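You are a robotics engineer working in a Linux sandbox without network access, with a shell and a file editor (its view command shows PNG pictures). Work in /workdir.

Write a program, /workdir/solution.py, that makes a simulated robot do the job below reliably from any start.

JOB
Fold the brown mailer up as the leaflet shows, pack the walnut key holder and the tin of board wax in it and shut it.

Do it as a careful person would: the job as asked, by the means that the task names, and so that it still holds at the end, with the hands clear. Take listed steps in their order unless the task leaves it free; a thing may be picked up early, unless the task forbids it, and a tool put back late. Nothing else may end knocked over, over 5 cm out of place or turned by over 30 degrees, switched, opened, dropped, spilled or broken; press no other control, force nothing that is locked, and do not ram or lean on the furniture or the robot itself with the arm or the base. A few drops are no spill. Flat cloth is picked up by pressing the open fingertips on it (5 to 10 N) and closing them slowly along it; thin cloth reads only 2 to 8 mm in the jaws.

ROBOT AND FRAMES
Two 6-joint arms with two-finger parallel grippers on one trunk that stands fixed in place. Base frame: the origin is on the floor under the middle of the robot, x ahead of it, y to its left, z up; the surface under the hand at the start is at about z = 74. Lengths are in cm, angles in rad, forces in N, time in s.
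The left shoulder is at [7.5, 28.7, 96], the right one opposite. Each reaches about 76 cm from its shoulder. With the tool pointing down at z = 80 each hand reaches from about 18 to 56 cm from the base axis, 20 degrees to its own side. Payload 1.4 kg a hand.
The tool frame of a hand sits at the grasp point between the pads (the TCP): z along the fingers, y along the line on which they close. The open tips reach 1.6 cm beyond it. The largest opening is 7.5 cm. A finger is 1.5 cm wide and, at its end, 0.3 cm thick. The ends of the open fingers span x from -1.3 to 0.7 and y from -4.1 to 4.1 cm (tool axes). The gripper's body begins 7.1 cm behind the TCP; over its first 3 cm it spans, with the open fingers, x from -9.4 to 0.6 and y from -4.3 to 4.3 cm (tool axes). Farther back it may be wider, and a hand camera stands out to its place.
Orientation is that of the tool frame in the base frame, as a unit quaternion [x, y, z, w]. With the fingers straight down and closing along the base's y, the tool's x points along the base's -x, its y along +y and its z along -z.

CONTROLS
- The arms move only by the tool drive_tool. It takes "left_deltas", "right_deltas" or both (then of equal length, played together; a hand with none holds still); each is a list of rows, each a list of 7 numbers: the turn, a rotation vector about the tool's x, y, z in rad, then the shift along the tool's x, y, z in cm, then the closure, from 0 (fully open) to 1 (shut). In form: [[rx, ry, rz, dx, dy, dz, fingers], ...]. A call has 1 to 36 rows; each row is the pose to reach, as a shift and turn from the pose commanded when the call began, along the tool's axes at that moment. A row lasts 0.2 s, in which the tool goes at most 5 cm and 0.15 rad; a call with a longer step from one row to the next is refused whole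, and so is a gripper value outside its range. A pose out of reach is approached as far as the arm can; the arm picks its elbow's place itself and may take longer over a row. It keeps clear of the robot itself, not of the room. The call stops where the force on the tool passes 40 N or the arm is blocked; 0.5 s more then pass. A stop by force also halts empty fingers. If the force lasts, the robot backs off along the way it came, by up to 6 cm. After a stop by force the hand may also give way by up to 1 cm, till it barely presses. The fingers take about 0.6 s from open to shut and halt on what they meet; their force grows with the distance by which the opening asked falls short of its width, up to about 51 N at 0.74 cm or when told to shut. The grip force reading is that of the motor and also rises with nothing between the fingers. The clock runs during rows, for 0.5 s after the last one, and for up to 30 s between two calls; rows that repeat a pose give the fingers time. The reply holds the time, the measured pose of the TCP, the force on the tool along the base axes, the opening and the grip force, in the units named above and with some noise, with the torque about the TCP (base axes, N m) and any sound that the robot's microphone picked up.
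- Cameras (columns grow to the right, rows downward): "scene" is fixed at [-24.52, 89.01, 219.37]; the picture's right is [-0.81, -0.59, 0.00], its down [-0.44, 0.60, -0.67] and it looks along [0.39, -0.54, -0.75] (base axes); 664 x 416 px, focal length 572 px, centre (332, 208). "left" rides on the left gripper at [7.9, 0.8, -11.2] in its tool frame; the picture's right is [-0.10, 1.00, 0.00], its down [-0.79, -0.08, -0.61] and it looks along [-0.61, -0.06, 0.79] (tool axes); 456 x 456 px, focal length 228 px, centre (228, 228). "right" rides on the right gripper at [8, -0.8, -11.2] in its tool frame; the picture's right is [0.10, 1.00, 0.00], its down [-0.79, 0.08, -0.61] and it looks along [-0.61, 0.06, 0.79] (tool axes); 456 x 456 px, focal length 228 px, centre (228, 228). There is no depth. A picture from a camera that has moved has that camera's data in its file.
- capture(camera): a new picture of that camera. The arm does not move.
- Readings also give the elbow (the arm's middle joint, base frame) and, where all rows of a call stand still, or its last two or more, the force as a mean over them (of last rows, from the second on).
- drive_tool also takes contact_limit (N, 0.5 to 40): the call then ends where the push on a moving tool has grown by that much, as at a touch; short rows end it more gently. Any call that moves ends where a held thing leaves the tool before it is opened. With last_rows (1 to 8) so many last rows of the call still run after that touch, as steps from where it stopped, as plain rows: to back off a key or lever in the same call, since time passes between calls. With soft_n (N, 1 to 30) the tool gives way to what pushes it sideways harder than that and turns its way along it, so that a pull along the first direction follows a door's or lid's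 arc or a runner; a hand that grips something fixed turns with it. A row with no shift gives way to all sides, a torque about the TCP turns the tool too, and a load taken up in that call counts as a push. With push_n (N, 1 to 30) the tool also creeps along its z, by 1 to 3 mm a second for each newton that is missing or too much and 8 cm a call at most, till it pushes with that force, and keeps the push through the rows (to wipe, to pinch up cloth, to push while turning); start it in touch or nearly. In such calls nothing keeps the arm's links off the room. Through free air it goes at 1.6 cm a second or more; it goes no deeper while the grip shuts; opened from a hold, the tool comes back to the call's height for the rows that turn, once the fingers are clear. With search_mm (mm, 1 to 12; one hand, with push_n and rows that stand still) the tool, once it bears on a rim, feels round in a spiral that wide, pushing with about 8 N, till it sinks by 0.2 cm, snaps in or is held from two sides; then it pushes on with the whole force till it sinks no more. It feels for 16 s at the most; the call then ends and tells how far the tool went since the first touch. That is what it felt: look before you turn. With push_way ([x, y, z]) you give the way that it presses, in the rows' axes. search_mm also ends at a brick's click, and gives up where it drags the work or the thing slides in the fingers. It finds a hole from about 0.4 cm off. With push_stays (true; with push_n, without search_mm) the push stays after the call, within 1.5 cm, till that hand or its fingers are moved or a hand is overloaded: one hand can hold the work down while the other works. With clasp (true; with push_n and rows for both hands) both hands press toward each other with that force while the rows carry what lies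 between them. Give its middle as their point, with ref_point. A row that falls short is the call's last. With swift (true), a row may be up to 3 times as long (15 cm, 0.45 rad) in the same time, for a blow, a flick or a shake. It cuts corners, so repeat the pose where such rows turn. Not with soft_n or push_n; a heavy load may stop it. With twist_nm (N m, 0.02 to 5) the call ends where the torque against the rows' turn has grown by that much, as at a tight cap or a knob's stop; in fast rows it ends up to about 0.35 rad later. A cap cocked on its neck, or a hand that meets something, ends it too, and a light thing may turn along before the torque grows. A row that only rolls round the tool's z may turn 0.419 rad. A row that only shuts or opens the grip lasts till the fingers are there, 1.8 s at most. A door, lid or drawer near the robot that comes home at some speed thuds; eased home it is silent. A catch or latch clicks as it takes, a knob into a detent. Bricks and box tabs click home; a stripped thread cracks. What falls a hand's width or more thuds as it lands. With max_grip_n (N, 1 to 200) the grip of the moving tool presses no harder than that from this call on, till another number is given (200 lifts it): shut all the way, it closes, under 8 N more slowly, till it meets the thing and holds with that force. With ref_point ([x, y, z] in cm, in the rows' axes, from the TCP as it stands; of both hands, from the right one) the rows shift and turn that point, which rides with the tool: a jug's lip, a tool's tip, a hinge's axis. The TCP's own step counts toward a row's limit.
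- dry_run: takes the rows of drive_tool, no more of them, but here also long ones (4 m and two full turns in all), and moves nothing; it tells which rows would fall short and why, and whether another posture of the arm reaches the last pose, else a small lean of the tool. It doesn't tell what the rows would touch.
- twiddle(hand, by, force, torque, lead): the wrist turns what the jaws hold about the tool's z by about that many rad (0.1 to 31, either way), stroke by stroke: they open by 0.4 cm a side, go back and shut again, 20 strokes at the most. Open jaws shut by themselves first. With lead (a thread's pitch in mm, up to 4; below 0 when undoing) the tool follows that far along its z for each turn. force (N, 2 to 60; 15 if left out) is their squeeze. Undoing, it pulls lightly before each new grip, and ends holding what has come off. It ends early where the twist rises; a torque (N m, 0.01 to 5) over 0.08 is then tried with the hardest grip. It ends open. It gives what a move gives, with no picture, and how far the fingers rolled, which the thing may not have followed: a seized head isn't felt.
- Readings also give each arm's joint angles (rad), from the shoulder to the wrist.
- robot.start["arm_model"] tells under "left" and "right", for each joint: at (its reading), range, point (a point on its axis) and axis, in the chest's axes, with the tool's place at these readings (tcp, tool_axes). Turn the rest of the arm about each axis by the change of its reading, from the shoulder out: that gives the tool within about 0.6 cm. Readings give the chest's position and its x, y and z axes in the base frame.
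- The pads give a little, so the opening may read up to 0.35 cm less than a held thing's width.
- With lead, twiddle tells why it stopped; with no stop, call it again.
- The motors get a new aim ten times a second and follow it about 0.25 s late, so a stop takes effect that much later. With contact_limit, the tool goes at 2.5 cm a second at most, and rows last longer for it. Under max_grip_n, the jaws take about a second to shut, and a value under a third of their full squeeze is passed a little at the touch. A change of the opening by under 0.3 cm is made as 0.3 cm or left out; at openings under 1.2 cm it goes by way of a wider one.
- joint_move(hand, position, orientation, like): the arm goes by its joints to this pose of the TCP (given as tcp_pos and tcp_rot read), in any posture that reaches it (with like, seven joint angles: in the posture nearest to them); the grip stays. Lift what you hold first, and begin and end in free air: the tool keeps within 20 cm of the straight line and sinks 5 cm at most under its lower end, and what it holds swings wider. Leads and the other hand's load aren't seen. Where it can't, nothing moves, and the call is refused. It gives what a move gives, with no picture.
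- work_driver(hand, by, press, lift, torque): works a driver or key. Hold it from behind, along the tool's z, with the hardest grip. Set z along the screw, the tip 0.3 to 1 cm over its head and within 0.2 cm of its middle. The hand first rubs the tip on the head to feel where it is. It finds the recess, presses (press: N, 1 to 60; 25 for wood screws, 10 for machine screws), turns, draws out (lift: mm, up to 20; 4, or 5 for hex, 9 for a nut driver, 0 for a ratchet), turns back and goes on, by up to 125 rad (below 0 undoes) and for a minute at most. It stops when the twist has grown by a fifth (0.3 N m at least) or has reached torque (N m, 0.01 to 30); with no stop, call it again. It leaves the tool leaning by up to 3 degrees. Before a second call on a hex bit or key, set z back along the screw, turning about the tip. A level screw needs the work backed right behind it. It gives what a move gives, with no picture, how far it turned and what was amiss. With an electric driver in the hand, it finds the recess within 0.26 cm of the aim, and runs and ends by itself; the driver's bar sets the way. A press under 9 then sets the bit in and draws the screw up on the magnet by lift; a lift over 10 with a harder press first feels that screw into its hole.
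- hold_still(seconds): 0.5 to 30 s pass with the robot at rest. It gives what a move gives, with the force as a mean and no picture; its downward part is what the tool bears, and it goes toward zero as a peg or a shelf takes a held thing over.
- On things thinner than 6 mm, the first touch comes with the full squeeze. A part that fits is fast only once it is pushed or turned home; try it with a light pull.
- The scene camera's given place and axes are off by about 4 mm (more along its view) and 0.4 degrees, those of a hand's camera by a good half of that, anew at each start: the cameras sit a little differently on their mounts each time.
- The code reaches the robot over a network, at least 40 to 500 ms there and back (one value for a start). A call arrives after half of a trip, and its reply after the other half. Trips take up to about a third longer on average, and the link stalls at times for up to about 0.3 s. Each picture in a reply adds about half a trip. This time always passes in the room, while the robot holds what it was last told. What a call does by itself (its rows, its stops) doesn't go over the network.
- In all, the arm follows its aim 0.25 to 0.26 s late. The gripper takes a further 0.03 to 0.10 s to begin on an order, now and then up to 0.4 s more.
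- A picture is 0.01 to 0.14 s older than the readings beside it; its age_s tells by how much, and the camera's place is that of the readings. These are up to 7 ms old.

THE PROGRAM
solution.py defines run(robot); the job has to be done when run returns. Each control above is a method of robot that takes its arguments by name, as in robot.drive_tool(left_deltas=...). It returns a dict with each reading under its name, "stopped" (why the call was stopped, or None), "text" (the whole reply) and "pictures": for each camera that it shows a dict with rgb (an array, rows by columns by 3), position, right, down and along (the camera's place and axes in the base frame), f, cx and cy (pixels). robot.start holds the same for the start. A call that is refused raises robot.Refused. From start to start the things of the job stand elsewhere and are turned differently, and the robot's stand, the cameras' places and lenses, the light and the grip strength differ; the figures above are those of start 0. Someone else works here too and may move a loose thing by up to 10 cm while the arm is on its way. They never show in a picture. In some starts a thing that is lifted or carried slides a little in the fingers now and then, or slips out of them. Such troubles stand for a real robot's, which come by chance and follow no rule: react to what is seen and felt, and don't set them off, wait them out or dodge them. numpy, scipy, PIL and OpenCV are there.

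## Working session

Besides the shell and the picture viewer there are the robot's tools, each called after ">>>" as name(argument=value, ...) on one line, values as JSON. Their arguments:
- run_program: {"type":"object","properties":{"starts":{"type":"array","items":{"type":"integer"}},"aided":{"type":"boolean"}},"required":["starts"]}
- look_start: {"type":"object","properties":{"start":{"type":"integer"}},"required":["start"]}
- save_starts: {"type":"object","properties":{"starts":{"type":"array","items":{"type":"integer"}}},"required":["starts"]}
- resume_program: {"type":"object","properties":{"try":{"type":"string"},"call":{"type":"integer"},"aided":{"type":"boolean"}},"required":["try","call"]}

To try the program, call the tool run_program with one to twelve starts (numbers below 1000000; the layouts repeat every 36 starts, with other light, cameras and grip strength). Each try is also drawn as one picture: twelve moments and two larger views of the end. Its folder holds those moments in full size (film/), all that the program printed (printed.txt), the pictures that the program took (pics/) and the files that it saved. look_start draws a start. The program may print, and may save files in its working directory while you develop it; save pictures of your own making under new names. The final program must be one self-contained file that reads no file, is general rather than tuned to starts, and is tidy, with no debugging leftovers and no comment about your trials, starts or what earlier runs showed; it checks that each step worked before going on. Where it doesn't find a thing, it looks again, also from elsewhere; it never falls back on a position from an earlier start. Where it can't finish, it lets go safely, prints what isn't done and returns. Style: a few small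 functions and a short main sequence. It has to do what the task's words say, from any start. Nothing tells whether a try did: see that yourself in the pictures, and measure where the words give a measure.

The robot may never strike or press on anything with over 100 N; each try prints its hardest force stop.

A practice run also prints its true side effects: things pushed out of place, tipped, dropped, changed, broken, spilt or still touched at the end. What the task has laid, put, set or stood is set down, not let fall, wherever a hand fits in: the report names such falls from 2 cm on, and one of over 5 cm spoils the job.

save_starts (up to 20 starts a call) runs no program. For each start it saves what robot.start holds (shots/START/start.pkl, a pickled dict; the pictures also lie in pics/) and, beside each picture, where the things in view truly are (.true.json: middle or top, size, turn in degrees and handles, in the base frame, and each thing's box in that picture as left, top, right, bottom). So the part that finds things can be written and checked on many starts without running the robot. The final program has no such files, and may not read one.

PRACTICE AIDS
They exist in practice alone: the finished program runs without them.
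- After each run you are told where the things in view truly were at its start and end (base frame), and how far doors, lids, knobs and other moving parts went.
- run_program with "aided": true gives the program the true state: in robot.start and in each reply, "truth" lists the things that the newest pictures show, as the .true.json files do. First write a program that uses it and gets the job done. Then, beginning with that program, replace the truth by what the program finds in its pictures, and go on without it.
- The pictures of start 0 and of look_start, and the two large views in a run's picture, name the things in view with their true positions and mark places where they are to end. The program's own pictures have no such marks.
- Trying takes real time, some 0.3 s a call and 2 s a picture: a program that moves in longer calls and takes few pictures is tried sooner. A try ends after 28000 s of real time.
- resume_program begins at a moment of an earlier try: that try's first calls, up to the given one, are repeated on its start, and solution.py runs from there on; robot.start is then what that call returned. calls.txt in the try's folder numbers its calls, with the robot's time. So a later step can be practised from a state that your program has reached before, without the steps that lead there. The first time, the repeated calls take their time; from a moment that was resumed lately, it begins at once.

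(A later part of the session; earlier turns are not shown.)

```bash
cd /workdir; cat src/c_vision.py
```

```text
class View:
    """A picture and the pose of the camera that took it."""

    def __init__(self, picture):
        self.rgb = cv2.GaussianBlur(picture['rgb'].astype(np.float32), (0, 0), 0.7)
        self.eye, self.axes = camera_pose(picture)
        self.focal, self.centre = picture['f'], vec(picture['cx'], picture['cy']) - 0.5
        red, green, blue = np.moveaxis(self.rgb, 2, 0)
        chroma = (red - blue) / (red + blue + 8)
        tan = (chroma > 0.16) & (green > 0.7 * red)
        card = np.median(chroma[tan]) if tan.sum() > 500 else 0.28
        table = np.median(chroma[chroma < -0.06]) if (chroma < -0.06).sum() > 500 else card - 0.5
        self.tan = (chroma - table) / (card - table)
        self.light = np.log(red + green + blue + 12)

    def project(self, points):
        local = (points - self.eye) @ self.axes
        return self.centre + self.focal * local[..., :2] / np.maximum(local[..., 2:], 0.5), local[..., 2]

    def rays(self, pixels):
        return np.concatenate([(pixels - self.centre) / self.focal, np.ones_like(pixels[..., :1])], -1) @ self.axes.T

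    @staticmethod
    def sample(image, pixels):
        return cv2.remap(image, pixels.astype(np.float32), None, cv2.INTER_LINEAR, borderValue=(np.nan,) * 3)


def fingertip_pixel(view, guess):
    """The top of the dark finger near this pixel, or None where it doesn't stand out."""
    corner = np.int32(guess) - (12, 10)
    patch = np.exp(cv2.resize(view.light[corner[1]:corner[1] + 28, corner[0]:corner[0] + 25], None, fx=4, fy=4, interpolation=cv2.INTER_CUBIC))
    finger, ground = np.percentile(patch[-24:], 20), np.median(patch[:40])
    rows, columns = np.nonzero(patch < (finger + ground) / 2)
    if ground > 1.4 * finger and rows.min() > 2:
        return corner + (vec(columns[rows < rows.min() + 12].mean(), rows.min()) - 1.5) / 4


def camera_pose(picture):
    return vec(*picture['position']), Rotation.from_matrix(np.column_stack([picture[k] for k in ('right', 'down', 'along')])).as_matrix()


def carriers():
    """For each panel, which creases carry it."""
    table = np.eye(len(NAMES), dtype=bool)
    for i, name in enumerate(NAMES[1:], 1):
        table[i] |= table[NAMES.index(PANELS[name][0])]
    return table[:, 1:]


CARRIERS = carriers()


class Mailer:
    """Where the mailer's floor is and how far each crease is bent."""

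    def __init__(self, x, y, yaw):
        self.place, self.axes, self.angles = vec(x, y, TABLE + CARD / 2), turn(UP, yaw), np.zeros(len(NAMES))

    def at(self, *point):
        return self.place + self.axes @ vec(*point)

    def way(self, *direction):
        return self.axes @ vec(*direction)

    def poses(self):
        turns, shifts = panel_poses(self.angles)
        return self.axes @ turns, self.place + shifts @ self.axes.T

    def __getitem__(self, name):
        return self.angles[NAMES.index(name)]

    @property
    def yaw(self):
        return np.degrees(np.arctan2(self.axes[1, 0], self.axes[0, 0]))

    def frame(self, name):
        """The turn and shift that bring a panel from its flat place to where it is."""
        return [part[NAMES.index(name)] for part in self.poses()]

    def on(self, name, *flat):
        spin, shift = self.frame(name)
        return spin @ vec(*flat) + shift

    def moved(self, shift=0.0, spin=np.eye(3), about=None):
        other, about = copy.copy(self), self.place if about is None else about
        other.place, other.axes = about + spin @ (self.place - about) + shift, spin @ self.axes
        return other

    def bent(self, name, angle):
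        other = copy.copy(self)
        other.angles = np.where(np.arange(len(NAMES)) == NAMES.index(name), angle, self.angles)
        return other

    def laid(self, *pose):
        """Flat on the table, where it is or at this x, y and yaw."""
        other = Mailer(*(pose or (*self.place[:2], self.yaw)))
        other.angles = self.angles
        return other

    def shift(self, step):
        self.place, self.axes = self.place + step[:3], rot(step[3:6]) @ self.axes
        self.angles = self.angles + np.degrees(np.r_[0, step[6:]])

    def edges(self, view):
        """The outline points that the view should show: place, pixel, outward pixel normal, panel, card behind."""
        turns, shifts = poses = self.poses()
        frames = turns[EDGE_PANEL]
        points = np.einsum('nij,nj->ni', frames, EDGE_POINT) + shifts[EDGE_PANEL]
        outward, face = np.einsum('nij,nj->ni', frames, EDGE_NORMAL), frames[:, :, 2]
        sight = points - view.eye
        across = np.cross(sight, np.cross(face, outward))
        across *= np.sign(np.sum(across * outward, 1))[:, None] / np.linalg.norm(across, axis=1)[:, None]
        rim = points + CARD / 2 * face * np.sign(np.sum(across * face, 1))[:, None]
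        pixels, depth = view.project(rim)
        along = view.project(rim + 0.01 * np.cross(face, outward))[0] - pixels
        normals = along[:, ::-1] * (1, -1) / (np.linalg.norm(along, axis=1)[:, None] + 1e-12)
        normals *= np.sign(np.sum(normals * (view.project(rim + 0.01 * across)[0] - pixels), 1))[:, None]
        seen = (~EDGE_CREASE | (np.abs(self.angles[EDGE_PANEL]) > 40)) & (depth > 3) & (pixels > 4).all(1) & (pixels < vec(*view.tan.shape[::-1]) - 5).all(1)
        keep = np.flatnonzero(seen)
        reach = first_hit(poses, view.eye, sight[keep] - 0.1 * outward[keep])[1]
        keep = keep[reach > 1 - 0.4 / depth[keep]]
        behind = first_hit(poses, view.eye, view.rays(pixels[keep] + 2 * normals[keep]))[0] >= 0
        return rim[keep], pixels[keep], normals[keep], EDGE_PANEL[keep], behind

    def slopes(self, view, points, normals, panels):
        """How fast the points' pixels move along their normals with the mailer's state, and with the camera's pose."""
        turns, shifts = self.poses()
        local = (points - view.eye) @ view.axes
        grad = np.column_stack([normals, -np.sum(normals * local[:, :2], 1) / local[:, 2]]) * view.focal / local[:, 2:] @ view.axes.T
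        creases = list(PANELS.values())[1:]
        hinge = np.einsum('pij,pj->pi', turns[1:], [vec(*c[1], 0) for c in creases]) + shifts[1:]
        axis = np.einsum('pij,pj->pi', turns[1:], [np.cross(vec(*c[2], 0), UP) for c in creases])
        bend = np.einsum('npi,ni->np', np.cross(axis, points[:, None] - hinge), grad) * CARRIERS[panels]
        return np.hstack([grad, np.cross(points - self.place, grad), bend]), -np.hstack([grad, np.cross(points - view.eye, grad)])


def edge_scores(view, pixels, normals, behind, span):
    """How much each offset along the normals looks like the edge of a panel."""
    spots = pixels[:, None] + np.arange(-span - 3, span + 4)[:, None] * normals[:, None]
    tan, light = view.sample(view.tan, spots), view.sample(view.light, spots)
    inside, outside = tan[:, :-6], np.minimum(tan[:, 6:], tan[:, 5:-1])
    on_table = (tan[:, 2:-4] - tan[:, 4:-2]) * 2.5 * (inside > 0.7) * (outside < 0.33)
    on_card = np.abs(light[:, 2:-4] - light[:, 4:-2]) * 8 * (inside > 0.75) * (tan[:, 6:] > 0.75)
    return np.nan_to_num(np.where(behind[:, None], on_card, on_table)).clip(0)


def best_offsets(scores, spread):
    span = scores.shape[1] // 2
    peak = np.zeros_like(scores)
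    peak[:, 1:-1] = np.minimum(scores, 1)[:, 1:-1] * (scores[:, 1:-1] >= np.maximum(scores[:, :-2], scores[:, 2:]))
    best = (peak * np.exp(-0.5 * (np.arange(-span, span + 1) / spread[:, None]) ** 2)).argmax(1).clip(1, 2 * span - 1)
    rows = np.arange(len(best))
    low, mid, high = (scores[rows, best + k] for k in (-1, 0, 1))
    offset = best - span + 0.5 * (low - high) / np.minimum(low - 2 * mid + high, -1e-6)
    return offset, (peak[rows, best] > 0.3) & (np.abs(offset) < 2.5 * spread)
```

```bash
cd /workdir; cat src/d_arm.py src/e_cell.py
```

```text
JOINTS = [0, 1, 3, 4, 5, 6]
STIFFNESS = vec(8000, 8000, 8000, 1000, 1000, 1000)  # N cm per rad, of the motors
GIVE = vec(0.1, 0.06, 0.06, 0.1, 0.1, 0.1)  # how much more each joint yields than its motor reads
LAG = vec(0.0045, 0.015, 0.009, 0.009, 0.01, 0.008)  # rad by which friction holds each joint back
TIP = vec(0, 0, 1.6)


class Stuck(Exception):
    """A step can't be done."""


class Hand:
    """One arm: its kinematics, what is known of their errors, and the pose it is aimed at."""

    def __init__(self, start, name):
        model, chest = start['arm_model'][name], vec(*start['chest position'])
        self.name, self.side = name, 1 if name == 'right' else -1
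        self.zero, self.limits = np.array(model['at'])[JOINTS], np.array(model['range'])[JOINTS]
        self.pivots, self.hinges = np.array(model['point'])[JOINTS] + chest, np.array([unit(model['axis'][j]) for j in JOINTS])
        self.home = model['tcp'] + chest, Rotation.from_matrix(np.array(model['tool_axes']).T).as_matrix()
        self.errors = np.zeros(18)  # joint offsets; shift and turn of the camera on its mount; and of the arm's base
        self.errors[16] = -0.014
        self.read(start)
        eye, camera = camera_pose(start['pictures'][name])
        self.mount = self.read_pose[1].T @ (eye - self.read_pose[0]), self.read_pose[1].T @ camera
        self.sent, self.sent_joints, self.play, self.trim = self.read_pose, self.joints, np.zeros(6), np.zeros(6)
        self.aim, self.point, self.push, self.gap = self.true_joints(self.joints), TIP, np.zeros(3), 7.5
        self.hold = None  # the panel in its fingers, and where and how they lie on it

    def read(self, reply):
        self.read_pose = vec(*reply[self.name + '_tcp_pos']), Rotation.from_quat(reply[self.name + '_tcp_rot']).as_matrix()
        self.joints = self.solve(*self.read_pose, np.array(reply[self.name + '_joint angles'])[JOINTS])[0]
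        self.width = reply[self.name + '_grip_width']

    def chain(self, joints):
        """The tool's place and axes, and each joint's place and axis."""
        spin, shift, pivots, hinges = np.eye(3), np.zeros(3), [], []
        for hinge, pivot, angle in zip(self.hinges, self.pivots, joints - self.zero):
            pivots.append(spin @ pivot + shift)
            hinges.append(spin @ hinge)
            bend = rot(hinge * angle)
            spin, shift = spin @ bend, shift + spin @ (pivot - bend @ pivot)
        return spin @ self.home[0] + shift, spin @ self.home[1], np.array(pivots), np.array(hinges)

    def jacobian(self, joints, point=np.zeros(3)):
        place, tool, pivots, hinges = self.chain(joints)
        return np.vstack([np.cross(hinges, place + tool @ point - pivots).T, hinges.T])

    def solve(self, place, tool, joints):
        """Joint angles for a tool pose, near the given ones, and whether the arm reaches it."""
        for _ in range(30):
            at, facing, pivots, hinges = self.chain(joints)
            error = np.r_[place - at, 20 * cv2.Rodrigues(tool @ facing.T)[0].ravel()]
            if np.abs(error).max() < 0.002:
                return joints, bool(np.all((joints > self.limits[:, 0]) & (joints < self.limits[:, 1])))
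            slope = np.vstack([np.cross(hinges, at - pivots).T, 20 * hinges.T])
            step = np.linalg.solve(slope.T @ slope + 0.1 * np.eye(6), slope.T @ error)
            joints = joints + step * min(1, 0.4 / np.abs(step).max())
        return joints, False

    def droop(self, joints):
        """By how much the arm's weight bends its joints beyond the readings."""
        place, tool, pivots, hinges = self.chain(joints)
        weights = [(2, pivots[1:3].mean(0), 13), (3, pivots[2:4].mean(0), 10), (4, pivots[3:5].mean(0), 4.5), (6, place + tool @ vec(-4, 0, -10), 10)]
        torque = sum(-weight * np.cross(hinges, middle - pivots)[:, 2] * (np.arange(6) < count) for count, middle, weight in weights)
        return GIVE * torque / STIFFNESS

    def true_joints(self, joints):
        return joints + self.errors[:6] + self.droop(joints)

    def placed(self, joints):
        """The tool's true pose at these true joint angles."""
        (place, tool), base = self.chain(joints)[:2], rot(self.errors[15:])
        return self.pivots[1] + self.errors[12:15] + base @ (place - self.pivots[1]), base @ tool

    def reach(self, place, tool, joints):
        """The true joint angles for a true pose of the tool, and whether the arm reaches it."""
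        base = rot(-self.errors[15:])
        return self.solve(self.pivots[1] + base @ (place - self.errors[12:15] - self.pivots[1]), base @ tool, joints)

    def posture(self, at, tool, point=TIP):
        """The joint angles that bring a point of the tool to a pose, or None where there are none."""
        for roll in (0.0, 1.5, -1.5):
            joints, reached = self.reach(at - tool @ vec(*point), tool, vec(0.5, 0.8, 1.2, 0.8, 1.57, roll))
            if reached:
                return joints

    def actual(self, joints):
        """The true joint angles at these readings, under the present command."""
        return self.true_joints(joints) - GIVE * (self.sent_joints - joints)

    def pose(self, point=None):
        """Where a point of the tool truly is, and the tool's axes."""
        place, tool = self.placed(self.actual(self.joints))
        return place + tool @ (self.point if point is None else point), tool

    def aimed(self, point=None):
        place, tool = self.placed(self.aim)
        return place + tool @ (self.point if point is None else point), tool

    def force(self):
        """The force with which the tool's point presses, judged by how far the joints lag."""
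        slope = self.jacobian(self.joints, self.point)[:3].T / (LAG * STIFFNESS)[:, None]
        return np.linalg.lstsq(slope, (self.sent_joints - self.trim - self.joints) / LAG, rcond=None)[0]

    def camera(self, joints):
        """The camera's true pose at these readings, and how it changes with the errors."""
        joints, offset = self.actual(joints), self.mount[0] + self.errors[6:9]
        place, tool = self.placed(joints)
        eye, by_base = place + tool @ offset, np.eye(6)
        by_base[:3, 3:] = skew(self.pivots[1] - eye)
        return eye, tool @ rot(self.errors[9:12]) @ self.mount[1], np.hstack([self.jacobian(joints, offset), np.kron(np.eye(2), tool), by_base])

    def command(self, joints, push):
        """The joint angles to ask for, so that the arm truly gets to these and presses with this force."""
        self.play = np.clip(self.play + (joints - self.aim) / 0.002, -1, 1)
        self.aim, self.push = joints, push
        torque = self.jacobian(joints, self.point)[:3].T @ push
        return 2 * joints - self.true_joints(joints) + (torque / STIFFNESS + 0.8 * LAG * self.play) * (1 + GIVE) + self.trim

    def plan(self, steps, speed):
        """Rows of (joint angles, gap) through the steps: dicts with any of at, tool, point, gap, push, rows, joints."""
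        rows = []
        for step in steps:
            self.point, self.gap = vec(*step.get('point', self.point)), step.get('gap', self.gap)
            (place, tool), joints, push = self.aimed(), self.aim, self.push
            if 'joints' in step:
                way = [joints + (step['joints'] - joints) * k for k in shares(np.abs(step['joints'] - joints).max() / 0.04 / speed)]
            else:
                shift, spin = step.get('at', place) - place, rotvec(step.get('tool', tool) @ tool.T)
                way = []
                for k in shares(max(np.linalg.norm(shift) / speed, np.linalg.norm(spin) * 25 / speed, step.get('rows', 1))):
                    facing = rot(spin * k) @ tool
                    joints, reached = self.reach(place + shift * k - facing @ self.point, facing, joints)
                    if not reached:
                        raise Stuck(f'the {self.name} hand does not reach {np.round(place + shift * k, 1)} {joints}')
                    way.append(joints)
            more = vec(*step.get('push', (0, 0, 0))) - push
            rows += [(self.command(q, push + more * k), self.gap) for q, k in zip(way, shares(len(way)))]
        return self.spaced(rows)

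    def spaced(self, rows):
        """The rows, with more put between those that are too far apart."""
        spaced, last = [], self.sent_joints
        for joints, gap in rows:
            change = self.jacobian((joints + last) / 2) @ (joints - last)
            parts = shares(max(np.linalg.norm(change[:3]) / 4.4, np.linalg.norm(change[3:]) / 0.13))
            spaced += [(last + (joints - last) * k, gap) for k in parts]
            last = joints
        return spaced

    def deltas(self, rows):
        place, tool = self.sent
        poses = [self.chain(joints)[:2] for joints, _ in rows]
        self.sent, self.sent_joints = poses[-1], rows[-1][0]
        return [np.r_[rotvec(tool.T @ facing), tool.T @ (at - place), np.clip(1 - gap / 7.5, 0, 1)].tolist() for (at, facing), (_, gap) in zip(poses, rows)]

    def forget_aim(self):
        self.sent, self.sent_joints, self.aim, self.push = self.read_pose, self.joints, self.true_joints(self.joints), np.zeros(3)


def shares(count):
    count = max(1, int(np.ceil(count)))
    return np.arange(1, count + 1) / count


STATE = {'mailer': slice(0, 22), 'left': slice(22, 40), 'right': slice(40, 58), 'scene': slice(58, 64)}
ARM_DOUBT = [0.012, 0.012, 0.012, 0.025, 0.025, 0.06] + [0.25] * 3 + [0.003] * 3 + [0.7, 0.4, 0.2, 0.002, 0.006, 0.002]
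PICTURE_DOUBT = vec(0.06, 0.06, 0.06, 0.003, 0.003, 0.003)


class Cell:
    """The robot, and what its pictures have told of the mailer and of its own errors."""

    def __init__(self, robot):
        self.robot = robot
        self.hands = {name: Hand(robot.start, name) for name in ('left', 'right')}
        self.left, self.right = self.hands.values()
        self.scene_errors, self.mailer = np.zeros(6), None
        self.doubt = np.diag(np.r_[np.full(22, 1e-4), ARM_DOUBT, ARM_DOUBT, [0.5] * 3, [0.007] * 3] ** 2)

    def move(self, steps, speed=3.0, **options):
        """Take each hand of the dict through its steps, all at the same time."""
        plans = {hand: hand.plan(way, speed) for hand, way in steps.items()}
        count = max(map(len, plans.values())) + 2
        plans = {hand: rows + rows[-1:] * (count - len(rows)) for hand, rows in plans.items()}
        for first in range(0, count, 36):
            reply = self.robot.drive_tool(**{hand.name + '_deltas': hand.deltas(rows[first:first + 36]) for hand, rows in plans.items()}, **options)
            for hand in self.hands.values():
                hand.read(reply)
            if reply['stopped'] or 'out of reach' in reply['text']:
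                for hand in plans:
                    hand.forget_aim()
                raise Stuck(reply['stopped'] or [line for line in reply['text'].split('\n') if 'out of reach' in line][0])

    def settle(self, hand, rounds=2, near=0.08):
        """Make up for what friction and weight leave between a free hand and its aim."""
        for _ in range(rounds):
            miss = hand.aim - hand.actual(hand.joints)
            if np.linalg.norm(hand.jacobian(hand.aim, hand.point)[:3] @ miss) < near:
                break
            hand.trim = hand.trim + miss
            self.move({hand: [{}]})

    def unsure(self, place=0.0, yaw=0.0, lift=0.0, creases={}):
        """Admit that the mailer may have moved by about so much (cm, degrees)."""
        spread = np.zeros(len(self.doubt))
        spread[:6] = place, place, lift, lift / 8, lift / 8, np.radians(yaw)
        for name, degrees in creases.items():
            spread[5 + NAMES.index(name)] = np.radians(degrees)
        self.doubt += np.diag(spread ** 2)

    def picture(self, camera):
        """A new view, with a function that gives its camera's true pose by what is known of the errors."""
        view = View(self.robot.capture(camera=camera)['pictures'][camera])
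        eye, facing = view.eye, view.axes
        if camera == 'scene':
            view.locate = lambda: (eye + self.scene_errors[:3], rot(self.scene_errors[3:]) @ facing, np.eye(6))
        else:
            hand = self.hands[camera]
            tool = facing @ hand.mount[1].T
            joints = hand.solve(eye - tool @ hand.mount[0], tool, hand.joints)[0]
            view.locate = lambda: hand.camera(joints)
        view.camera, (view.eye, view.axes, _) = camera, view.locate()
        return view

    def correct(self, step):
        self.mailer.shift(step[STATE['mailer']])
        self.scene_errors += step[STATE['scene']]
        for name, hand in self.hands.items():
            hand.errors = hand.errors + step[STATE[name]]

    def fit(self, views, rounds=(30, 20, 12, 8, 5, 3, 2, 2)):
        """Correct the mailer and the cameras, within their doubts, till its outline lies on the views' edges."""
        size = len(self.doubt)
        doubt = np.diag(np.r_[np.zeros(size), np.tile(PICTURE_DOUBT ** 2, len(views))])
        doubt[:size, :size] = self.doubt
        prior, moved = np.linalg.inv(doubt), np.zeros(len(doubt))
        for limit in rounds:
            slopes, offsets = [np.zeros((0, len(doubt)))], [[]]
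            for view, own in zip(views, np.arange(size, len(doubt)).reshape(-1, 6)):
                eye, facing, by_errors = view.locate()
                view.eye, view.axes = eye + moved[own[:3]], rot(moved[own[3:]]) @ facing
                points, pixels, normals, panels, behind = self.mailer.edges(view)
                if len(points):
                    rows = np.zeros((len(points), len(doubt)))
                    rows[:, STATE['mailer']], rows[:, own] = self.mailer.slopes(view, points, normals, panels)
                    rows[:, STATE[view.camera]] = rows[:, own] @ by_errors
                    spread = np.clip(1.5 * np.sqrt(np.sum(rows @ doubt * rows, 1)), 2, limit)
                    offset, found = best_offsets(edge_scores(view, pixels, normals, behind, 2 * limit), spread)
                    slopes.append(rows[found])
                    offsets.append(offset[found])
            slopes, offsets, step = np.vstack(slopes), np.concatenate(offsets), np.zeros(len(doubt))
            for scale in np.geomspace(limit, max(limit / 6, 0.6), 6):
                weighted = slopes.T * (0.15 / scale ** 2 / (1 + ((offsets - slopes @ step) / scale) ** 2) ** 2)
                step = np.linalg.solve(weighted @ slopes + prior, weighted @ offsets - prior @ moved)
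            self.correct(step)
            moved += step
        self.doubt = np.linalg.inv(weighted @ slopes + prior)[:size, :size]
        return np.sum(np.abs(offsets - slopes @ step) < 1.2)

    def find_fingertips(self, view):
        """Learn how a hand's camera sits on its mount from where it shows the open fingertips."""
        hand = self.hands[view.camera]
        for side in (1, -1):
            sight = vec(0.52, side * (hand.width / 2 + 0.23), 1.57) - hand.mount[0] - hand.errors[6:9]
            facing = rot(hand.errors[9:12]) @ hand.mount[1]
            x, y, depth = sight @ facing
            guess = view.centre + view.focal * vec(x, y) / depth
            seen = fingertip_pixel(view, guess)
            grad, slope = view.focal / depth * vec((1, 0, -x / depth), (0, 1, -y / depth)) @ facing.T, np.zeros((2, len(self.doubt)))
            slope[:, STATE[hand.name]][:, 6:12] = np.hstack([-grad, grad @ skew(sight)])
            sureness = np.linalg.inv(slope @ self.doubt @ slope.T + 0.6 * np.eye(2))
            if seen is not None and (seen - guess) @ sureness @ (seen - guess) < 12:
                gain = self.doubt @ slope.T @ sureness
                self.correct(gain @ (seen - guess))
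                self.doubt -= gain @ slope @ self.doubt

    def look(self, *cameras):
        return self.fit([self.picture(camera) for camera in cameras])
```

```bash
cd /workdir; cat src/f_moves.py src/g_fold.py; cat dev/dbg.py
```

```text
FOLD_KEEPS, FOLD_GIVES = 0.66, 17  # a crease keeps this share of what it is bent by beyond so many degrees


def rest_angle(bent):
    return FOLD_KEEPS * (bent - FOLD_GIVES)


def sweep(first, last, step=10):
    return first + (last - first) * shares(abs(last - first) / step)


def face_grip(panel, side, u, v, heading, camera):
    """A hold on a panel by its faces, given as for the right side of the flat mailer.

    The fingertips lie at u, v and point along the heading; the camera stands at +90 or -90 degrees to it."""
    mirror = vec(side, 1, 1)
    return panel, vec(u, v, 0) * mirror, axes(bearing(heading) * mirror, bearing(heading + camera) * mirror)


def hold_pose(mailer, hold):
    spin, shift = mailer.frame(hold[0])
    return dict(at=spin @ hold[1] + shift, tool=spin @ hold[2], point=TIP)


def backed(pose, distance):
    return dict(pose, at=pose['at'] - distance * pose['tool'][:, 2])


def swing(hand, pose, gap):
    """A step by the joints to a pose."""
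    joints = hand.posture(pose['at'], pose['tool'], pose.get('point', TIP))
    if joints is None:
        raise Stuck(f'the {hand.name} hand does not reach {np.round(pose["at"], 1)}')
    return dict(joints=joints, point=pose.get('point', TIP), gap=gap)


def lookout(hand, target, azimuth=105, elevation=38, distance=42):
    """A step to a pose at the hand's own side from which its camera sees the target clear of the fingers."""
    azimuth *= -hand.side
    tool = axes(-bearing(azimuth, elevation + 15), bearing(azimuth))
    return swing(hand, dict(at=target + distance * bearing(azimuth, elevation), tool=tool, point=hand.mount[0]), 7.5)


def stand_by(cell, *hands):
    cell.move({hand: [lookout(hand, cell.mailer.at(0, 0, 3))] for hand in hands})


def look(cell, place=0.5, yaw=1.5, lift=0.05, creases={}):
    cell.unsure(place, yaw, lift, creases)
    return cell.look('left', 'right')


def shut(cell, hand, panel):
    """Close the fingers on a panel and note how they hold it."""
    cell.move({hand: [dict(gap=0, point=TIP, rows=4)]}, max_grip_n=200)
    if hand.width < 0.12:
        raise Stuck(f'the {hand.name} hand missed the {panel}')
    look(cell, creases={panel: 3})
    note_hold(cell, hand, panel)


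def note_hold(cell, hand, panel):
    (spin, shift), (at, tool) = cell.mailer.frame(panel), hand.pose(TIP)
    spot, facing = spin.T @ (at - shift) * (1, 1, 0), spin.T @ tool * vec(1, 1, 0)[:, None]
    hand.hold = panel, spot, axes(facing[:, 2], facing[:, 0])


def take(cell, hand, hold, gap=3.5, run_up=5.0):
    """Grip a panel by its faces."""
    pose = hold_pose(cell.mailer, hold)
    cell.move({hand: [swing(hand, backed(pose, run_up + 4), gap), backed(pose, run_up)]}, max_grip_n=200)
    look(cell, creases={hold[0]: 2})
    cell.move({hand: [hold_pose(cell.mailer, hold)]}, 1.5)
    cell.settle(hand, 1, 0.2)
    shut(cell, hand, hold[0])


def carry(cell, hand, states, press=0.0, speed=2.0):
    """Move the held panel as it moves through these states of the mailer."""
    cell.move({hand: [dict(hold_pose(state, hand.hold), push=-press * UP) for state in states]}, speed)
    cell.mailer = states[-1].moved()


def let_go(cell, hand, gap=3.5, back=7.0):
    at, tool = hand.pose(TIP)
    hand.hold = None
    cell.move({hand: [dict(at=at, tool=tool, point=TIP, rows=2), dict(gap=gap, rows=3), dict(at=at - back * tool[:, 2])]}, 2.0)
    hand.trim = np.zeros(6)


def between(first, last):
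    """States of the mailer that lead from one place to another."""
    spin = rotvec(last.axes @ first.axes.T)
    count = max(np.linalg.norm(spin) / 0.15, 1)
    return [first.moved((last.place - first.place) * k, rot(spin * k)) for k in shares(count)]


def set_down(cell, hand, x, y, yaw, press=0.0):
    """Carry the mailer, just off the table, to a place on it."""
    goal = cell.mailer.laid(x, y, yaw)
    lifted = cell.mailer.moved(1.5 * UP)
    carry(cell, hand, [lifted] + between(lifted, goal.moved(1.5 * UP)) + [goal])
    if press:
        cell.move({hand: [dict(push=-press * UP, rows=4)]})


def tipped(mailer, degrees):
    """The mailer with its floor raised about the front crease."""
    return mailer.moved(spin=turn(mailer.way(1, 0, 0), degrees), about=mailer.at(0, -5.9, 0))


def leaning(hand, spot, lean=25):
    """A tool that points down at the spot, leaning toward its shoulder, with the camera on that side."""
    home = unit((hand.pivots[1] - spot) * (1, 1, 0))
    return axes(-UP - np.tan(np.radians(lean)) * home, home)


def slide_blank(cell, goal):
    """Press both hands on the flat blank and slide it a stroke nearer to the goal."""
    mailer, middle = cell.mailer, vec(0, 5, 0.15)
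    shift, spin = goal.at(*middle) - mailer.at(*middle), np.clip(wrapped(goal.yaw - mailer.yaw), -70, 70)
    across, press = bearing(90 - spin / 2), -6 * UP
    spots = {hand: mailer.at(*middle) - 11 * hand.side * across for hand in cell.hands.values()}
    tools = {hand: leaning(hand, spot + shift / 2) for hand, spot in spots.items()}
    cell.move({hand: [swing(hand, dict(at=spot + 8 * UP, tool=tools[hand]), 0), dict(at=spot + 1.5 * UP)] for hand, spot in spots.items()})
    cell.move({hand: [dict(at=spot, rows=3), dict(push=press, rows=2)] for hand, spot in spots.items()})
    states = [mailer.moved(shift * min(2 * k, 1), turn(UP, spin * k ** 2), mailer.at(*middle)) for k in shares(12)]
    cell.move({hand: [dict(at=state.at(*mailer.axes.T @ (spot - mailer.place)), push=press, rows=2) for state in states] for hand, spot in spots.items()}, 5)
    cell.move({hand: [dict(at=hand.pose()[0], rows=2), dict(at=hand.pose()[0] + 8 * UP, gap=7.5)] for hand in spots})
    cell.mailer = states[-1]
    look(cell, 1.5, 5)


def pinch_up_front(cell):
    """Press one finger on the front crease, pinch the wall's edge with the other and roll the wall off the table."""
    hand, mailer = cell.left, cell.mailer
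    tool, crease = axes(mailer.way(0, 0.035, -1), mailer.way(-1, 0, 0)), mailer.way(-1, 0, 0)
    inner, press = np.sign(tool[:, 1] @ mailer.way(0, 1, 0)), -24 * UP
    cell.move({hand: [dict(at=mailer.at(-4, -5.7, 3), tool=tool, point=(0, inner * 3.5, 1.6), gap=7, rows=5)]}, max_grip_n=200)
    look(cell)
    cell.move({hand: [dict(at=mailer.at(-4, -5.7, 0.6))]}, 1)
    cell.settle(hand)
    cell.move({hand: [dict(at=mailer.at(-4, -5.7, 0.15)), dict(point=(0, inner * 2, 1.6), push=press, rows=5)]}, 0.5)
    cell.move({hand: [dict(gap=0, at=hand.aimed()[0] + mailer.way(0, 0.25, 0), push=press, rows=2)]}, max_grip_n=16)
    cell.move({hand: [dict(point=(0, inner * (hand.width / 2 + 0.1), 1.6), push=press, rows=3), dict(tool=turn(crease, 6) @ tool, push=press)]}, 1)
    cell.move({hand: [dict(tool=turn(crease, 32) @ tool, push=press)]}, 1, max_grip_n=10)
    cell.move({hand: [dict(gap=7.5, rows=4), dict(at=hand.aimed()[0] + mailer.way(0, -3, 5))]}, max_grip_n=200)
    hand.trim = np.zeros(6)
    cell.mailer = mailer.bent('front', 10)
    look(cell, 0.7, 2, creases={'front': 6})


def pin(cell, hand, u, v, force=22):
    """Press both open fingertips on the floor, the hand leaning to its own side."""
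    mailer = cell.mailer
    pose = dict(at=mailer.at(u, v, 0.15), tool=axes(-UP - 0.6 * bearing(-115 * hand.side), bearing(-115 * hand.side)), point=(0.6, 0, 1.6))
    cell.move({hand: [swing(hand, backed(pose, 9), 6.5), backed(pose, 1.5)]})
    cell.move({hand: [pose, dict(push=-force * UP, rows=5)]}, 0.7)


def unpin(cell, hand):
    at, tool = hand.aimed()
    cell.move({hand: [dict(rows=4), dict(at=at - 9 * tool[:, 2])]})


def scoop_front(cell):
    """Slide one finger under the edge of the front wall, raise the wall on it and close on it."""
    hand, mailer = cell.left, cell.mailer
    tool = hold_pose(mailer.bent('front', 58), face_grip('front', -1, 0, 0, 118, -90))['tool']

    def under(angle, depth):
        """The lower finger lies this deep under the wall's edge."""
        wall = mailer.bent('front', angle)
        lift = wall.frame('front')[0] @ vec(0, 4, (11 + 0.35 * angle) / 6)
        return dict(at=wall.on('front', -3.5, -12.2, -0.15) + depth * mailer.bent('front', 58).frame('front')[0][:, 1], push=lift)

    lower = -np.sign(tool[2, 1])
    cell.move({hand: [dict(at=mailer.at(-3.5, -13.5, 1.5), tool=tool, point=(0.6, lower * 2, 1.6), gap=4)]})
    pin(cell, cell.right, 4, 0)
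    look(cell, creases={'front': 2})
    rest = mailer['front']
    depth = (6.3 * np.sin(np.radians(rest)) - 0.16) / np.sin(np.radians(58))
    start = under(rest, depth)['at']
    cell.move({hand: [dict(at=start + mailer.way(0, -1.5, 0.15))]}, 1)
    cell.settle(hand)
    cell.move({hand: [dict(at=start + mailer.way(0, -1.5, 0), push=-2 * UP), dict(at=start, push=mailer.way(0, 3, -2)), dict(push=mailer.way(0, 6, 0))]}, 0.5)
    cell.note('under', hand)
    cell.move({hand: [under(a, np.interp(a, (rest, 40, 58), (depth, depth + 0.3, 2.9))) for a in sweep(rest, 58, 5)]}, 0.7)
    cell.mailer = mailer.bent('front', 55)
    look(cell, creases={'front': 8})
    cell.note('raised', hand)
    cell.move({hand: [dict(gap=0, point=(0.6, lower * 0.15, 1.6), push=hand.push, rows=5)]})
    shut(cell, hand, 'front')


def crease_front(cell):
    hand, flat = cell.left, cell.mailer.laid()
    carry(cell, hand, [flat.bent('front', a) for a in sweep(flat['front'], 152)], 7)
    cell.mailer = flat.bent('front', 143)
    look(cell, 1, 3, 0.3, {'front': 6})
    bent, flat = cell.mailer['front'], cell.mailer.laid()
    cell.note('bent', hand)
    carry(cell, hand, [flat.bent('front', a) for a in sweep(bent, rest_angle(bent))])


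def take_back_ear(cell):
    holder, hand = cell.right, cell.left
    flat = cell.mailer.laid()
    carry(cell, holder, [flat.moved(UP), tipped(flat, 20).moved(2 * UP), tipped(flat, 40).moved(2 * UP)])
    look(cell, 1, 3, 1, {'front': 4, 'back': 4, 'lid': 2})
    cell.note('lifted', holder)
    take(cell, hand, face_grip(('back ear', -1), -1, 12.8, 9.3, -143, 90))
    cell.note('ear', hand)
    let_go(cell, holder)
    stand_by(cell, holder)


def crease_back(cell, x, y):
    hand, start = cell.left, cell.mailer.laid(x, y, -64)
    ready = tipped(start, 35).bent('back', 0)
    carry(cell, hand, between(cell.mailer, ready.moved(1.5 * UP)) + [ready])

    def state(angle):
        swung = start.moved(spin=turn(UP, np.interp(angle, (50, 130), (0, -24))), about=start.at(-9.8, -5.9, 0))
        return tipped(swung, np.interp(angle, (0, 50), (35, 7))).bent('back', angle)

    for part in ((0, 50), (50, 90), (90, 132)):
        carry(cell, hand, [state(a) for a in sweep(*part)], 4)
        look(cell, 1, 3, 0.7, {'back': 6, 'lid': 2, ('back ear', -1): 5})
        cell.note('back', hand)
    bent, flat = cell.mailer['back'], cell.mailer.laid()
    carry(cell, hand, [flat.bent('back', a) for a in sweep(bent, rest_angle(bent))])


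import pickle
np.set_printoptions(precision=2, suppress=True, linewidth=200)
DOWN=axes([0,0,-1],[-1,0,0])
class Log:
    def __init__(s,robot): s.r=robot; s.start=robot.start; s.Refused=robot.Refused; s.L=[('start',{},robot.start)]; s.T={}; s.n=0; s.take(robot.start)
    def take(s,r):
        for t in r.get('truth',[]): s.T[t['name']]=t
    def __getattr__(s,n):
        def f(**k):
            r=getattr(s.r,n)(**k); s.n+=1; r['n']=s.n; s.L.append((n,k,r))
            if n=='capture': s.take(r)
            return r
        return f
    def note(s,*a): s.L.append(('note',a,None))
    def save(s): pickle.dump(s.L,open('log.pkl','wb')); pickle.dump(CK,open('ck.pkl','wb')); pickle.dump(FITS,open('fits.pkl','wb'))
def tname(n):
    if n=='floor': return 'brown mailer'
    if isinstance(n,str): return 'brown mailer '+dict(front='front wall',back='back wall',lid='lid',tuck='tuck flap')[n]
    return 'brown mailer '+('right ' if n[1]>0 else 'left ')+{'outer':'outer wall','top':'wall top','inner':'inner wall','wing':'lid wing'}.get(n[0],n[0])
def short(n): return n if isinstance(n,str) else ('R' if n[1]>0 else 'L')+''.join(w[0] for w in n[0].split())
def true_angles(T): return np.array([0]+[T.get(tname(n),{}).get('now',0) for n in NAMES[1:]])
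def true_mailer(T):
    t=T['brown mailer']; m=Mailer(*t['centre'][:2],t['yaw']); m.angles=true_angles(T); return m
def angs(a): return ' '.join(f'{short(n)}={x:.0f}' for n,x in zip(NAMES,a) if abs(x)>1)
def yaw_of(m): return np.degrees(np.arctan2(m.axes[1,0],m.axes[0,0]))
def note(c,tag,h=None):
    m=c.mailer; T=c.robot.T; t=T['brown mailer']; ta=true_angles(T)
    s=f"[{c.robot.n}] {tag}: {(m.place-[0,0,74]).round(1)} {m.yaw:.0f} t{np.degrees(np.arccos(m.axes[2,2].clip(-1,1))):.0f} true {(np.array(t['centre'])-[0,0,74]).round(1)} {t['yaw']:.0f} t{t['tilt']} "
    s+=' '.join(f'{short(n)}={x:.0f}/{y:.0f}' for n,x,y in zip(NAMES,m.angles,ta) if max(abs(x),abs(y))>2.5)
    if h: s+=f" | tip {(m.axes.T@(h.pose(TIP)[0]-m.place)).round(1)} F {(m.axes.T@h.force()).round(0)} w {h.width}"
    print(s)
Cell.note=note
def calibrate(c):
    m=c.mailer; c.unsure(1,2); x,y=m.at(0,3,0)[:2]
    for k,(dx,dy,z,yaw,lean) in enumerate([(0,20,94,0,20),(-3,14,86,50,25),(4,16,88,-45,30),(-8,18,84,0,10)]):
        c.move({h:[dict(at=vec(38+dx,np.clip(y,-6,6)-h.side*dy,z),tool=turn((0,1,0),-lean)@turn((h.side,0,0),lean*.6)@turn(UP,h.side*yaw)@DOWN)] for h in c.hands.values()})
        V=[c.picture(n) for n in c.hands]
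        for v in V: c.find_fingertips(v)
        c.fit(V)
CK={}; FITS=[]; RESUME=None
def freeze(o): return {k:v for k,v in vars(o).items()}
def ck(c,name):
    d={k:v for k,v in vars(c).items() if k not in('robot','hands','left','right','mailer')}
    CK[name]=(c.robot.n,pickle.dumps(dict(cell=d,mailer=c.mailer and freeze(c.mailer),left=freeze(c.left),right=freeze(c.right),T=c.robot.T)))
def thaw(cls,d): o=cls.__new__(cls); vars(o).update(d); return o
_fit=Cell.fit
def _logfit(c,views,*a,**k):
    before=copy.copy(c.mailer); r=_fit(c,views,*a,**k)
    FITS.append(dict(n=c.robot.n,before=freeze(before),after=freeze(c.mailer),views=[(v.n,v.camera,v.eye,v.axes) for v in views],T=dict(c.robot.T),r=r)); return r
Cell.fit=_logfit
_pic=Cell.picture
def _logpic(c,cam): v=_pic(c,cam); v.n=c.robot.n; return v
Cell.picture=_logpic
def run(robot):
    robot=Log(robot); names=[s.__name__ for s in STEPS]; first=0
    if RESUME:
        import base64,zlib; name,robot.n,d=pickle.loads(zlib.decompress(base64.b85decode(RESUME))); d=pickle.loads(d)
        c=thaw(Cell,d['cell']); c.robot=robot; robot.T=d['T']; c.mailer=thaw(Mailer,d['mailer']); c.left,c.right=thaw(Hand,d['left']),thaw(Hand,d['right']); c.hands=dict(left=c.left,right=c.right)
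        first=names.index(name)+1
    else: c=Cell(robot)
    try:
        for s in STEPS[first:]: s(c); c.note('== '+s.__name__); ck(c,s.__name__)
    except Stuck as e:
        import traceback; print('STUCK',e,[f'{f.name}:{f.lineno}' for f in traceback.extract_tb(e.__traceback__)][1:])
        if 'DRY' not in globals(): look(c); c.note('end')
    finally: robot.save()
```

>>> run_program(starts=[9], aided=true)

```text
start 9: the program ran to its end; ended at 66 s after 43 calls; force stops 1, the hardest at 40 N; side effects: none; picture: runs/043_start9/film.png
truly, at the start (base frame, cm): brown mailer middle [44.8, 1.3, 74.1], turned -76.0 degrees; walnut key holder middle [42.8, 35.0, 74.9], turned 156.0 degrees; brown mailer inside top [45.2, 1.4, 74.3], turned -76.0 degrees; tin of board wax middle [42.3, -29.7, 74.9], turned 151.0 degrees; brown mailer left front ear middle [33.3, 10.9, 74.1], turned to -0.0 degrees (shut 90.0, open 0.0); brown mailer right front ear middle [39.1, -12.6, 74.1], turned to -0.0 degrees (shut 90.0, open 0.0); brown mailer left outer wall middle [41.7, 13.9, 74.1], turned to -0.0 degrees (shut 90.0, open 0.0); brown mailer left wall top middle [40.9, 17.3, 74.1], turned to 0.0 degrees (shut 90.0, open 0.0); brown mailer left inner wall middle [40.1, 20.6, 74.1], turned to 0.0 degrees (shut 90.0, open 0.0); brown mailer front wall middle [36.1, -0.9, 74.1], turned to 0.0 degrees (shut 90.0, open 0.0); brown mailer right outer wall middle [48.0, -11.3, 74.1], turned to -0.0 degrees (shut 90.0, open 0.0); brown mailer right wall top middle [48.8, -14.7, 74.1], turned to 0.0 degrees (shut 90.0, open 0.0); brown mailer left back ear middle [50.6, 15.2, 74.1], turned to 0.0 degrees (shut 90.0, open 0.0); brown mailer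 right inner wall middle [49.6, -18.1, 74.1], turned to 0.0 degrees (shut 90.0, open 0.0); brown mailer back wall middle [53.6, 3.5, 74.1], turned to -0.0 degrees (shut 90.0, open 0.0); brown mailer right back ear middle [56.4, -8.3, 74.1], turned to 0.0 degrees (shut 90.0, open 0.0)
truly, at the end (base frame, cm): brown mailer middle [46.0, 2.7, 74.2], turned -66.0 degrees; walnut key holder middle [42.8, 35.0, 74.9], turned 156.0 degrees; brown mailer inside top [46.4, 2.9, 74.3], turned -66.0 degrees; tin of board wax middle [42.3, -29.7, 74.9], turned 151.0 degrees; brown mailer front wall middle [37.8, -0.9, 74.7], turned to 11.0 degrees (shut 90.0, open 0.0); brown mailer left front ear middle [33.1, 10.3, 74.7], turned to 0.0 degrees (shut 90.0, open 0.0); brown mailer right outer wall middle [51.2, -9.2, 74.2], turned to 0.0 degrees (shut 90.0, open 0.0); brown mailer back wall middle [54.3, 6.4, 74.2], turned to 0.0 degrees (shut 90.0, open 0.0); brown mailer right front ear middle [42.8, -11.9, 74.7], turned to 0.0 degrees (shut 90.0, open 0.0); brown mailer right back ear middle [59.1, -4.8, 74.2], turned to 0.0 degrees (shut 90.0, open 0.0); brown mailer left outer wall middle [40.8, 14.7, 74.2], turned to 0.0 degrees (shut 90.0, open 0.0); brown mailer right inner wall middle [54.0, -15.5, 74.2], turned to 0.0 degrees (shut 90.0, open 0.0); brown mailer left wall top middle [39.4, 17.8, 74.2], turned to -0.0 degrees (shut 90.0, open 0.0); brown mailer lid middle [62.5, 9.9, 74.2], turned to -0.0 degrees (shut 90.0, open 0.0); brown mailer left back ear middle [49.3, 17.4, 74.2], turned to 0.0 degrees (shut 90.0, open 0.0); brown mailer left inner wall middle [38.0, 21.0, 74.2], turned to -0.0 degrees (shut 90.0, open 0.0)
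truly, parts that move: brown mailer left front ear turns from 90 (shut) to 0 (open) degrees: -0 at the start, -0 to -0 on the way, 0 at the end; brown mailer right front ear turns from 90 (shut) to 0 (open) degrees: -0 at the start, -0 to -0 on the way, 0 at the end; brown mailer left outer wall turns from 90 (shut) to 0 (open) degrees: -0 at the start, -0 to -0 on the way, 0 at the end; brown mailer left wall top turns from 90 (shut) to 0 (open) degrees: 0 at the start, 0 to 0 on the way, -0 at the end; brown mailer left inner wall turns from 90 (shut) to 0 (open) degrees: 0 at the start, 0 to 0 on the way, -0 at the end; brown mailer front wall turns from 90 (shut) to 0 (open) degrees: 0 at the start, 0 to 33 on the way, 11 at the end; brown mailer right outer wall turns from 90 (shut) to 0 (open) degrees: -0 at the start, -0 to -0 on the way, 0 at the end; brown mailer right wall top turns from 90 (shut) to 0 (open) degrees: 0 at the start, 0 to 0 on the way, 0 at the end
[12] == begin: [44.6  1.4  0.2] -76 t0 true [44.8  1.3  0.1] -76 t0 
[19] == slide: [45.7  2.8  0.1] -67 t0 true [46.   2.7  0.2] -66 t0 
[32] pinch: [45.8  2.7  0.1] -67 t0 true [46.   2.6  0.2] -66 t0 front=12/11
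[32] == pinch: [45.8  2.7  0.1] -67 t0 true [46.   2.6  0.2] -66 t0 front=12/11
STUCK stopped in row 6 (left hand): the force on the tool passed its limit at 40 N (the readings are from after the stop); the commanded pose is now the measured one ['scoop:894', 'scoop_front:770', 'move:496']
[43] end: [45.8  3.1  0.2] -66 t0 true [46.   2.7  0.2] -66 t0 front=12/11
```

```bash
cd /workdir; sed -n 770p solution.py; cat dev/ld.py; cat dev/hull.py; cat dev/dry.py; tail -12 runs/043_start9/calls.txt
```

```text
    cell.move({hand: [dict(at=start + mailer.way(0, -1.5, 0), push=-2 * UP), dict(at=start, push=mailer.way(0, 3, -2)), dict(push=mailer.way(0, 6, 0))]}, 0.5)
import glob,pickle,sys,time
for f in sorted(glob.glob('/workdir/src/[a-y]_*.py')): exec(compile(open(f).read(),f,'exec'))
np.set_printoptions(precision=2,suppress=True,linewidth=200)
def draw(m,view,sc=1):
    im=cv2.resize(view.rgb[:,:,::-1].clip(0,255).astype(np.uint8),None,fx=sc,fy=sc,interpolation=cv2.INTER_CUBIC)
    _,px,n,pan,beh=m.edges(view)
    for p,b in zip(px,beh): cv2.circle(im,tuple(np.int32((p+.5)*sc*16-8)),12,(0,255,0) if b else (0,0,255),-1,cv2.LINE_AA,4)
    return im
def sheet(ims,cols,out='/workdir/view/a.png'):
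    h=max(i.shape[0] for i in ims);w=max(i.shape[1] for i in ims)
    ims=[cv2.copyMakeBorder(i,0,h-i.shape[0],0,w-i.shape[1],0) for i in ims]
    while len(ims)%cols: ims.append(ims[0]*0)
    cv2.imwrite(out,np.vstack([np.hstack(ims[i:i+cols]) for i in range(0,len(ims),cols)]))
exec(open('/workdir/dev/dbg.py').read())
def load(run): return pickle.load(open(sorted(glob.glob(f'/workdir/runs/{run}*'))[-1]+'/log.pkl','rb'))
class Replay:
    """feeds the logged readings and commands into a Cell; yields at captures"""
    def __init__(s,L): s.L=L; s.start=L[0][2]; s.Refused=Exception; s.cur=None; s.T={t['name']:t for t in s.start.get('truth',[])}
    def capture(s,camera): return s.cur
    def walk(s,c):
        for i,(n,k,r) in enumerate(s.L[1:],1):
            if n=='drive_tool':
                for h,hd in c.hands.items():
                    if h+'_deltas' in k:
                        p,R=hd.sent; q=hd.sent_joints
                        for row in np.array(k[h+'_deltas']): P=(p+R@row[3:6],R@rot(row[:3])); q=hd.solve(*P,q)[0]
                        hd.sent=P; hd.sent_joints=q
                    hd.read(r)
            if n=='capture':
                s.cur=r
                for t in r.get('truth',[]): s.T[t['name']]=t
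                yield i,k['camera']
# clearance of a hand from the card, the table, the robot; needs ld.py loaded
from scipy.spatial import ConvexHull
import sys; sys.path.insert(0,'/workdir/dev'); import coll
def _pl(v): return np.unique(ConvexHull(np.array(v,float)).equations.round(5),axis=0)
_F=[[(x,t,1.6) for x in(-.6,.6) for t in(0,.3)]+[(x,t,-2.5) for x in(-4.5,.6) for t in(0,1.)],
    [(x,t,-2.5) for x in(-4.5,.6) for t in(0,1.)]+[(x,t,z) for x in(-10.2,.6) for t in(.2,2.3) for z in(-5.3,-7.1)]]
_B=[[(x,y,z) for x in(-9.4,.6) for y in(-4.3,4.3) for z in(-7.1,-10.1)],
    [(-4.3+3*np.cos(a),3*np.sin(a),z) for a in np.arange(8)*np.pi/4 for z in(-10,-22)]]
_FP,_BP=[_pl(v) for v in _F],[_pl(v) for v in _B]
_g=np.stack(np.meshgrid(np.arange(-23,23.1,.5),np.arange(-12.1,29.3,.5)),-1).reshape(-1,2); _i=panel_at(_g)
CP=np.vstack([np.c_[_g[_i>=0],np.zeros((_i>=0).sum())],EDGE_POINT]); CI=np.r_[_i[_i>=0],EDGE_PANEL]
def cloud(m):
    T,S=m.poses(); return np.einsum('nij,nj->ni',T[CI],CP[:])+S[CI]
def sd(P,E): return (P@E[:,:3].T+E[:,3]).max(1)
def card_gap(m,h,at,tool,gap,point=TIP,skip=(),pts=None):
    P=((cloud(m) if pts is None else pts)-at)@tool+point
    Q=P.copy(); Q[:,1]=np.abs(Q[:,1])-gap/2
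    f=[sd(Q,E) for E in _FP]; sk=np.isin(CI,[NAMES.index(n) for n in skip])
    parts={'tip':np.where(sk,9,f[0]),'fing':np.where(sk,9,f[1]),'palm':sd(P,_BP[0]),'mot':sd(P,_BP[1]),'cam':np.linalg.norm(P-[8.7,-.8*h.side,-12.2],axis=1)-2.9}
    k=min(parts,key=lambda k:parts[k].min()); return parts[k].min()-.15,k+':'+short(NAMES[CI[parts[k].argmin()]])
def table_gap(h,at,tool,gap,point=TIP):
    V=np.array([(x,s*(t+gap/2),z) for x,t,z in _F[1] for s in(1,-1)]+_B[0]+_B[1])
    return min(((V-point)@tool.T+at)[:,2].min(),(tool@(vec(8.7,-.8*h.side,-12.2)-point)+at)[2]-2.9)-74
def margin(h,q): return np.minimum(q-h.limits[:,0],h.limits[:,1]-q).min()
def check(h,seq,other=None,skip=(),point=TIP,verbose=False):
    """seq of (mailer, at, tool, gap) -> worst card, table, body, other arm, joint margin"""
    q=None; W=dict(card=(99,''),table=99,body=99,arm=99,joint=9)
    for m,at,tool,gap in seq:
        if q is None: q=h.posture(at,tool,point); ok=q is not None
        else: q,ok=h.reach(at-tool@point,tool,q)
        r=dict(card=card_gap(m,h,at,tool,gap,point,skip),table=table_gap(h,at,tool,gap,point),body=99,arm=99,joint=-1)
        if ok:
            S=coll.spheres(h,q,gap); r.update(body=coll.body_gap(S),joint=margin(h,q),arm=coll.arm_gap(S,other) if other else 99)
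        else: q=None
        if verbose: print(show(r),q)
        W={k:min(W[k],r[k]) for k in W}
    W['q']=q; return W
def show(W): return f"card {W['card'][0]:4.1f} {W['card'][1]:10s} table {W['table']:4.1f} body {W['body']:4.1f} arm {W['arm']:4.1f} joint {W['joint']:.2f}"
def score(W): return min(W['card'][0],W['table']-1.5,W['body']-1.5,W['arm']-1.5,W['joint']*10)
_st=pickle.load(open('/workdir/shots/9/start.pkl','rb')); HL,HR=Hand(_st,'left'),Hand(_st,'right')
def gp(m,name,u,v,heading,cam):
    """fingers point along heading (deg, flat plane); cam=+1: camera to the left of the heading"""
    spin,shift=m.frame(name)
    return spin@vec(u,v,0)+shift,spin@axes(bearing(heading),bearing(heading+90*cam))
def state(x,y,yaw,**k):
    m=Mailer(x,y,yaw)
    for n,a in k.items():
        for N in NAMES:
            if short(N)==n or (not isinstance(N,str) and short(N)[1:]==n): m=m.bent(N,a)
    return m
# kinematic dry run of solution.py: python3 dev/dry.py START
import sys,pickle,json,glob,os,traceback,numpy as np
from scipy.spatial.transform import Rotation
s=sys.argv[1]; G={}
exec(compile(open('/workdir/solution.py').read(),'solution.py','exec'),G); exec(open('/workdir/dev/hull.py').read(),G)
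st=pickle.load(open(f'/workdir/shots/{s}/start.pkl','rb'))
st['truth']=[t for f in glob.glob(f'/workdir/shots/{s}/pics/*.true.json') for t in json.load(open(f))['things']]
coll=G['coll']; C=G['Cell']; TIP=G['TIP']; clock=[0,0]
def move(c,steps,speed=3.0,**k):
    plans={}
    for h,way in steps.items():
        A=[]; cmd=h.command; h.command=lambda q,p,A=A,cmd=cmd:(A.append((q,h.gap)),cmd(q,p))[1]
        try: rows=h.plan(way,speed)
        finally: del h.command
        h.deltas(rows); plans[h]=A
    st=[f for f in traceback.extract_stack() if f.filename=='solution.py' and f.name not in('run','<dictcomp>')]
    W={}; n=max(map(len,plans.values())); clock[0]+=.9+.2*n; pts=G['cloud'](c.mailer) if c.mailer else None
    def keep(k,v,t=''):
        if v<W.get(k,(99,))[0]: W[k]=(v,t)
    for i in range(n):
        Q={h:(plans[h][min(i,len(plans[h])-1)] if h in plans else (h.aim,h.gap)) for h in c.hands.values()}
        S={h:coll.spheres(h,*Q[h]) for h in Q}; keep('arms',coll.arm_gap(*S.values())-1)
        for h in Q:
            at,R=h.placed(Q[h][0]); at=at+R@TIP; N=h.name[0]
            if h in plans: keep(N+' body',coll.body_gap(S[h])-1); keep(N+' table',G['table_gap'](h,at,R,Q[h][1])-1); keep(N+' joint',G['margin'](h,Q[h][0])*10)
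            if pts is not None and not any(f.name=='carry' for f in st):
                g,t=G['card_gap'](c.mailer,h,at,R,max(Q[h][1],.3),pts=pts)
                if h in plans and not(t.startswith('tip') and g>-.4): keep(N+' card',g,t)
    bad={k:v for k,v in W.items() if v[0]<.7}
    if bad: print('   !!',', '.join(f'{k} {v:.1f} {t}' for k,(v,t) in bad.items()),' '.join(f'{f.name}:{f.lineno}' for f in st))
    for h in plans:
        h.joints=h.aim-(h.true_joints(h.aim)-h.aim); h.sent_joints=h.joints; h.width=max(h.gap,.27) if k.get('max_grip_n',200)>20 else 6.3
class Fake: Refused=Exception; start=st
C.move=move; C.fit=lambda *a,**k:100; C.find_fingertips=lambda *a:0; C.picture=lambda *a:clock.__setitem__(1,clock[1]+1)
def note(c,tag,h=None): m=c.mailer; print(tag,m.place.round(1),round(m.yaw),G['angs'](m.angles))
C.note=note; G['Log'].save=lambda s:0; G['DRY']=True
G['run'](Fake()); print('dry time %.0f s, %d pictures'%tuple(clock))
32 50.0 s capture
33 53.5 s drive_tool
34 56.3 s drive_tool
35 59.0 s drive_tool
36 59.1 s capture
37 59.4 s capture
38 61.0 s drive_tool
39 62.2 s drive_tool
40 63.5 s drive_tool
41 65.2 s drive_tool
42 65.4 s capture
43 65.6 s capture
```

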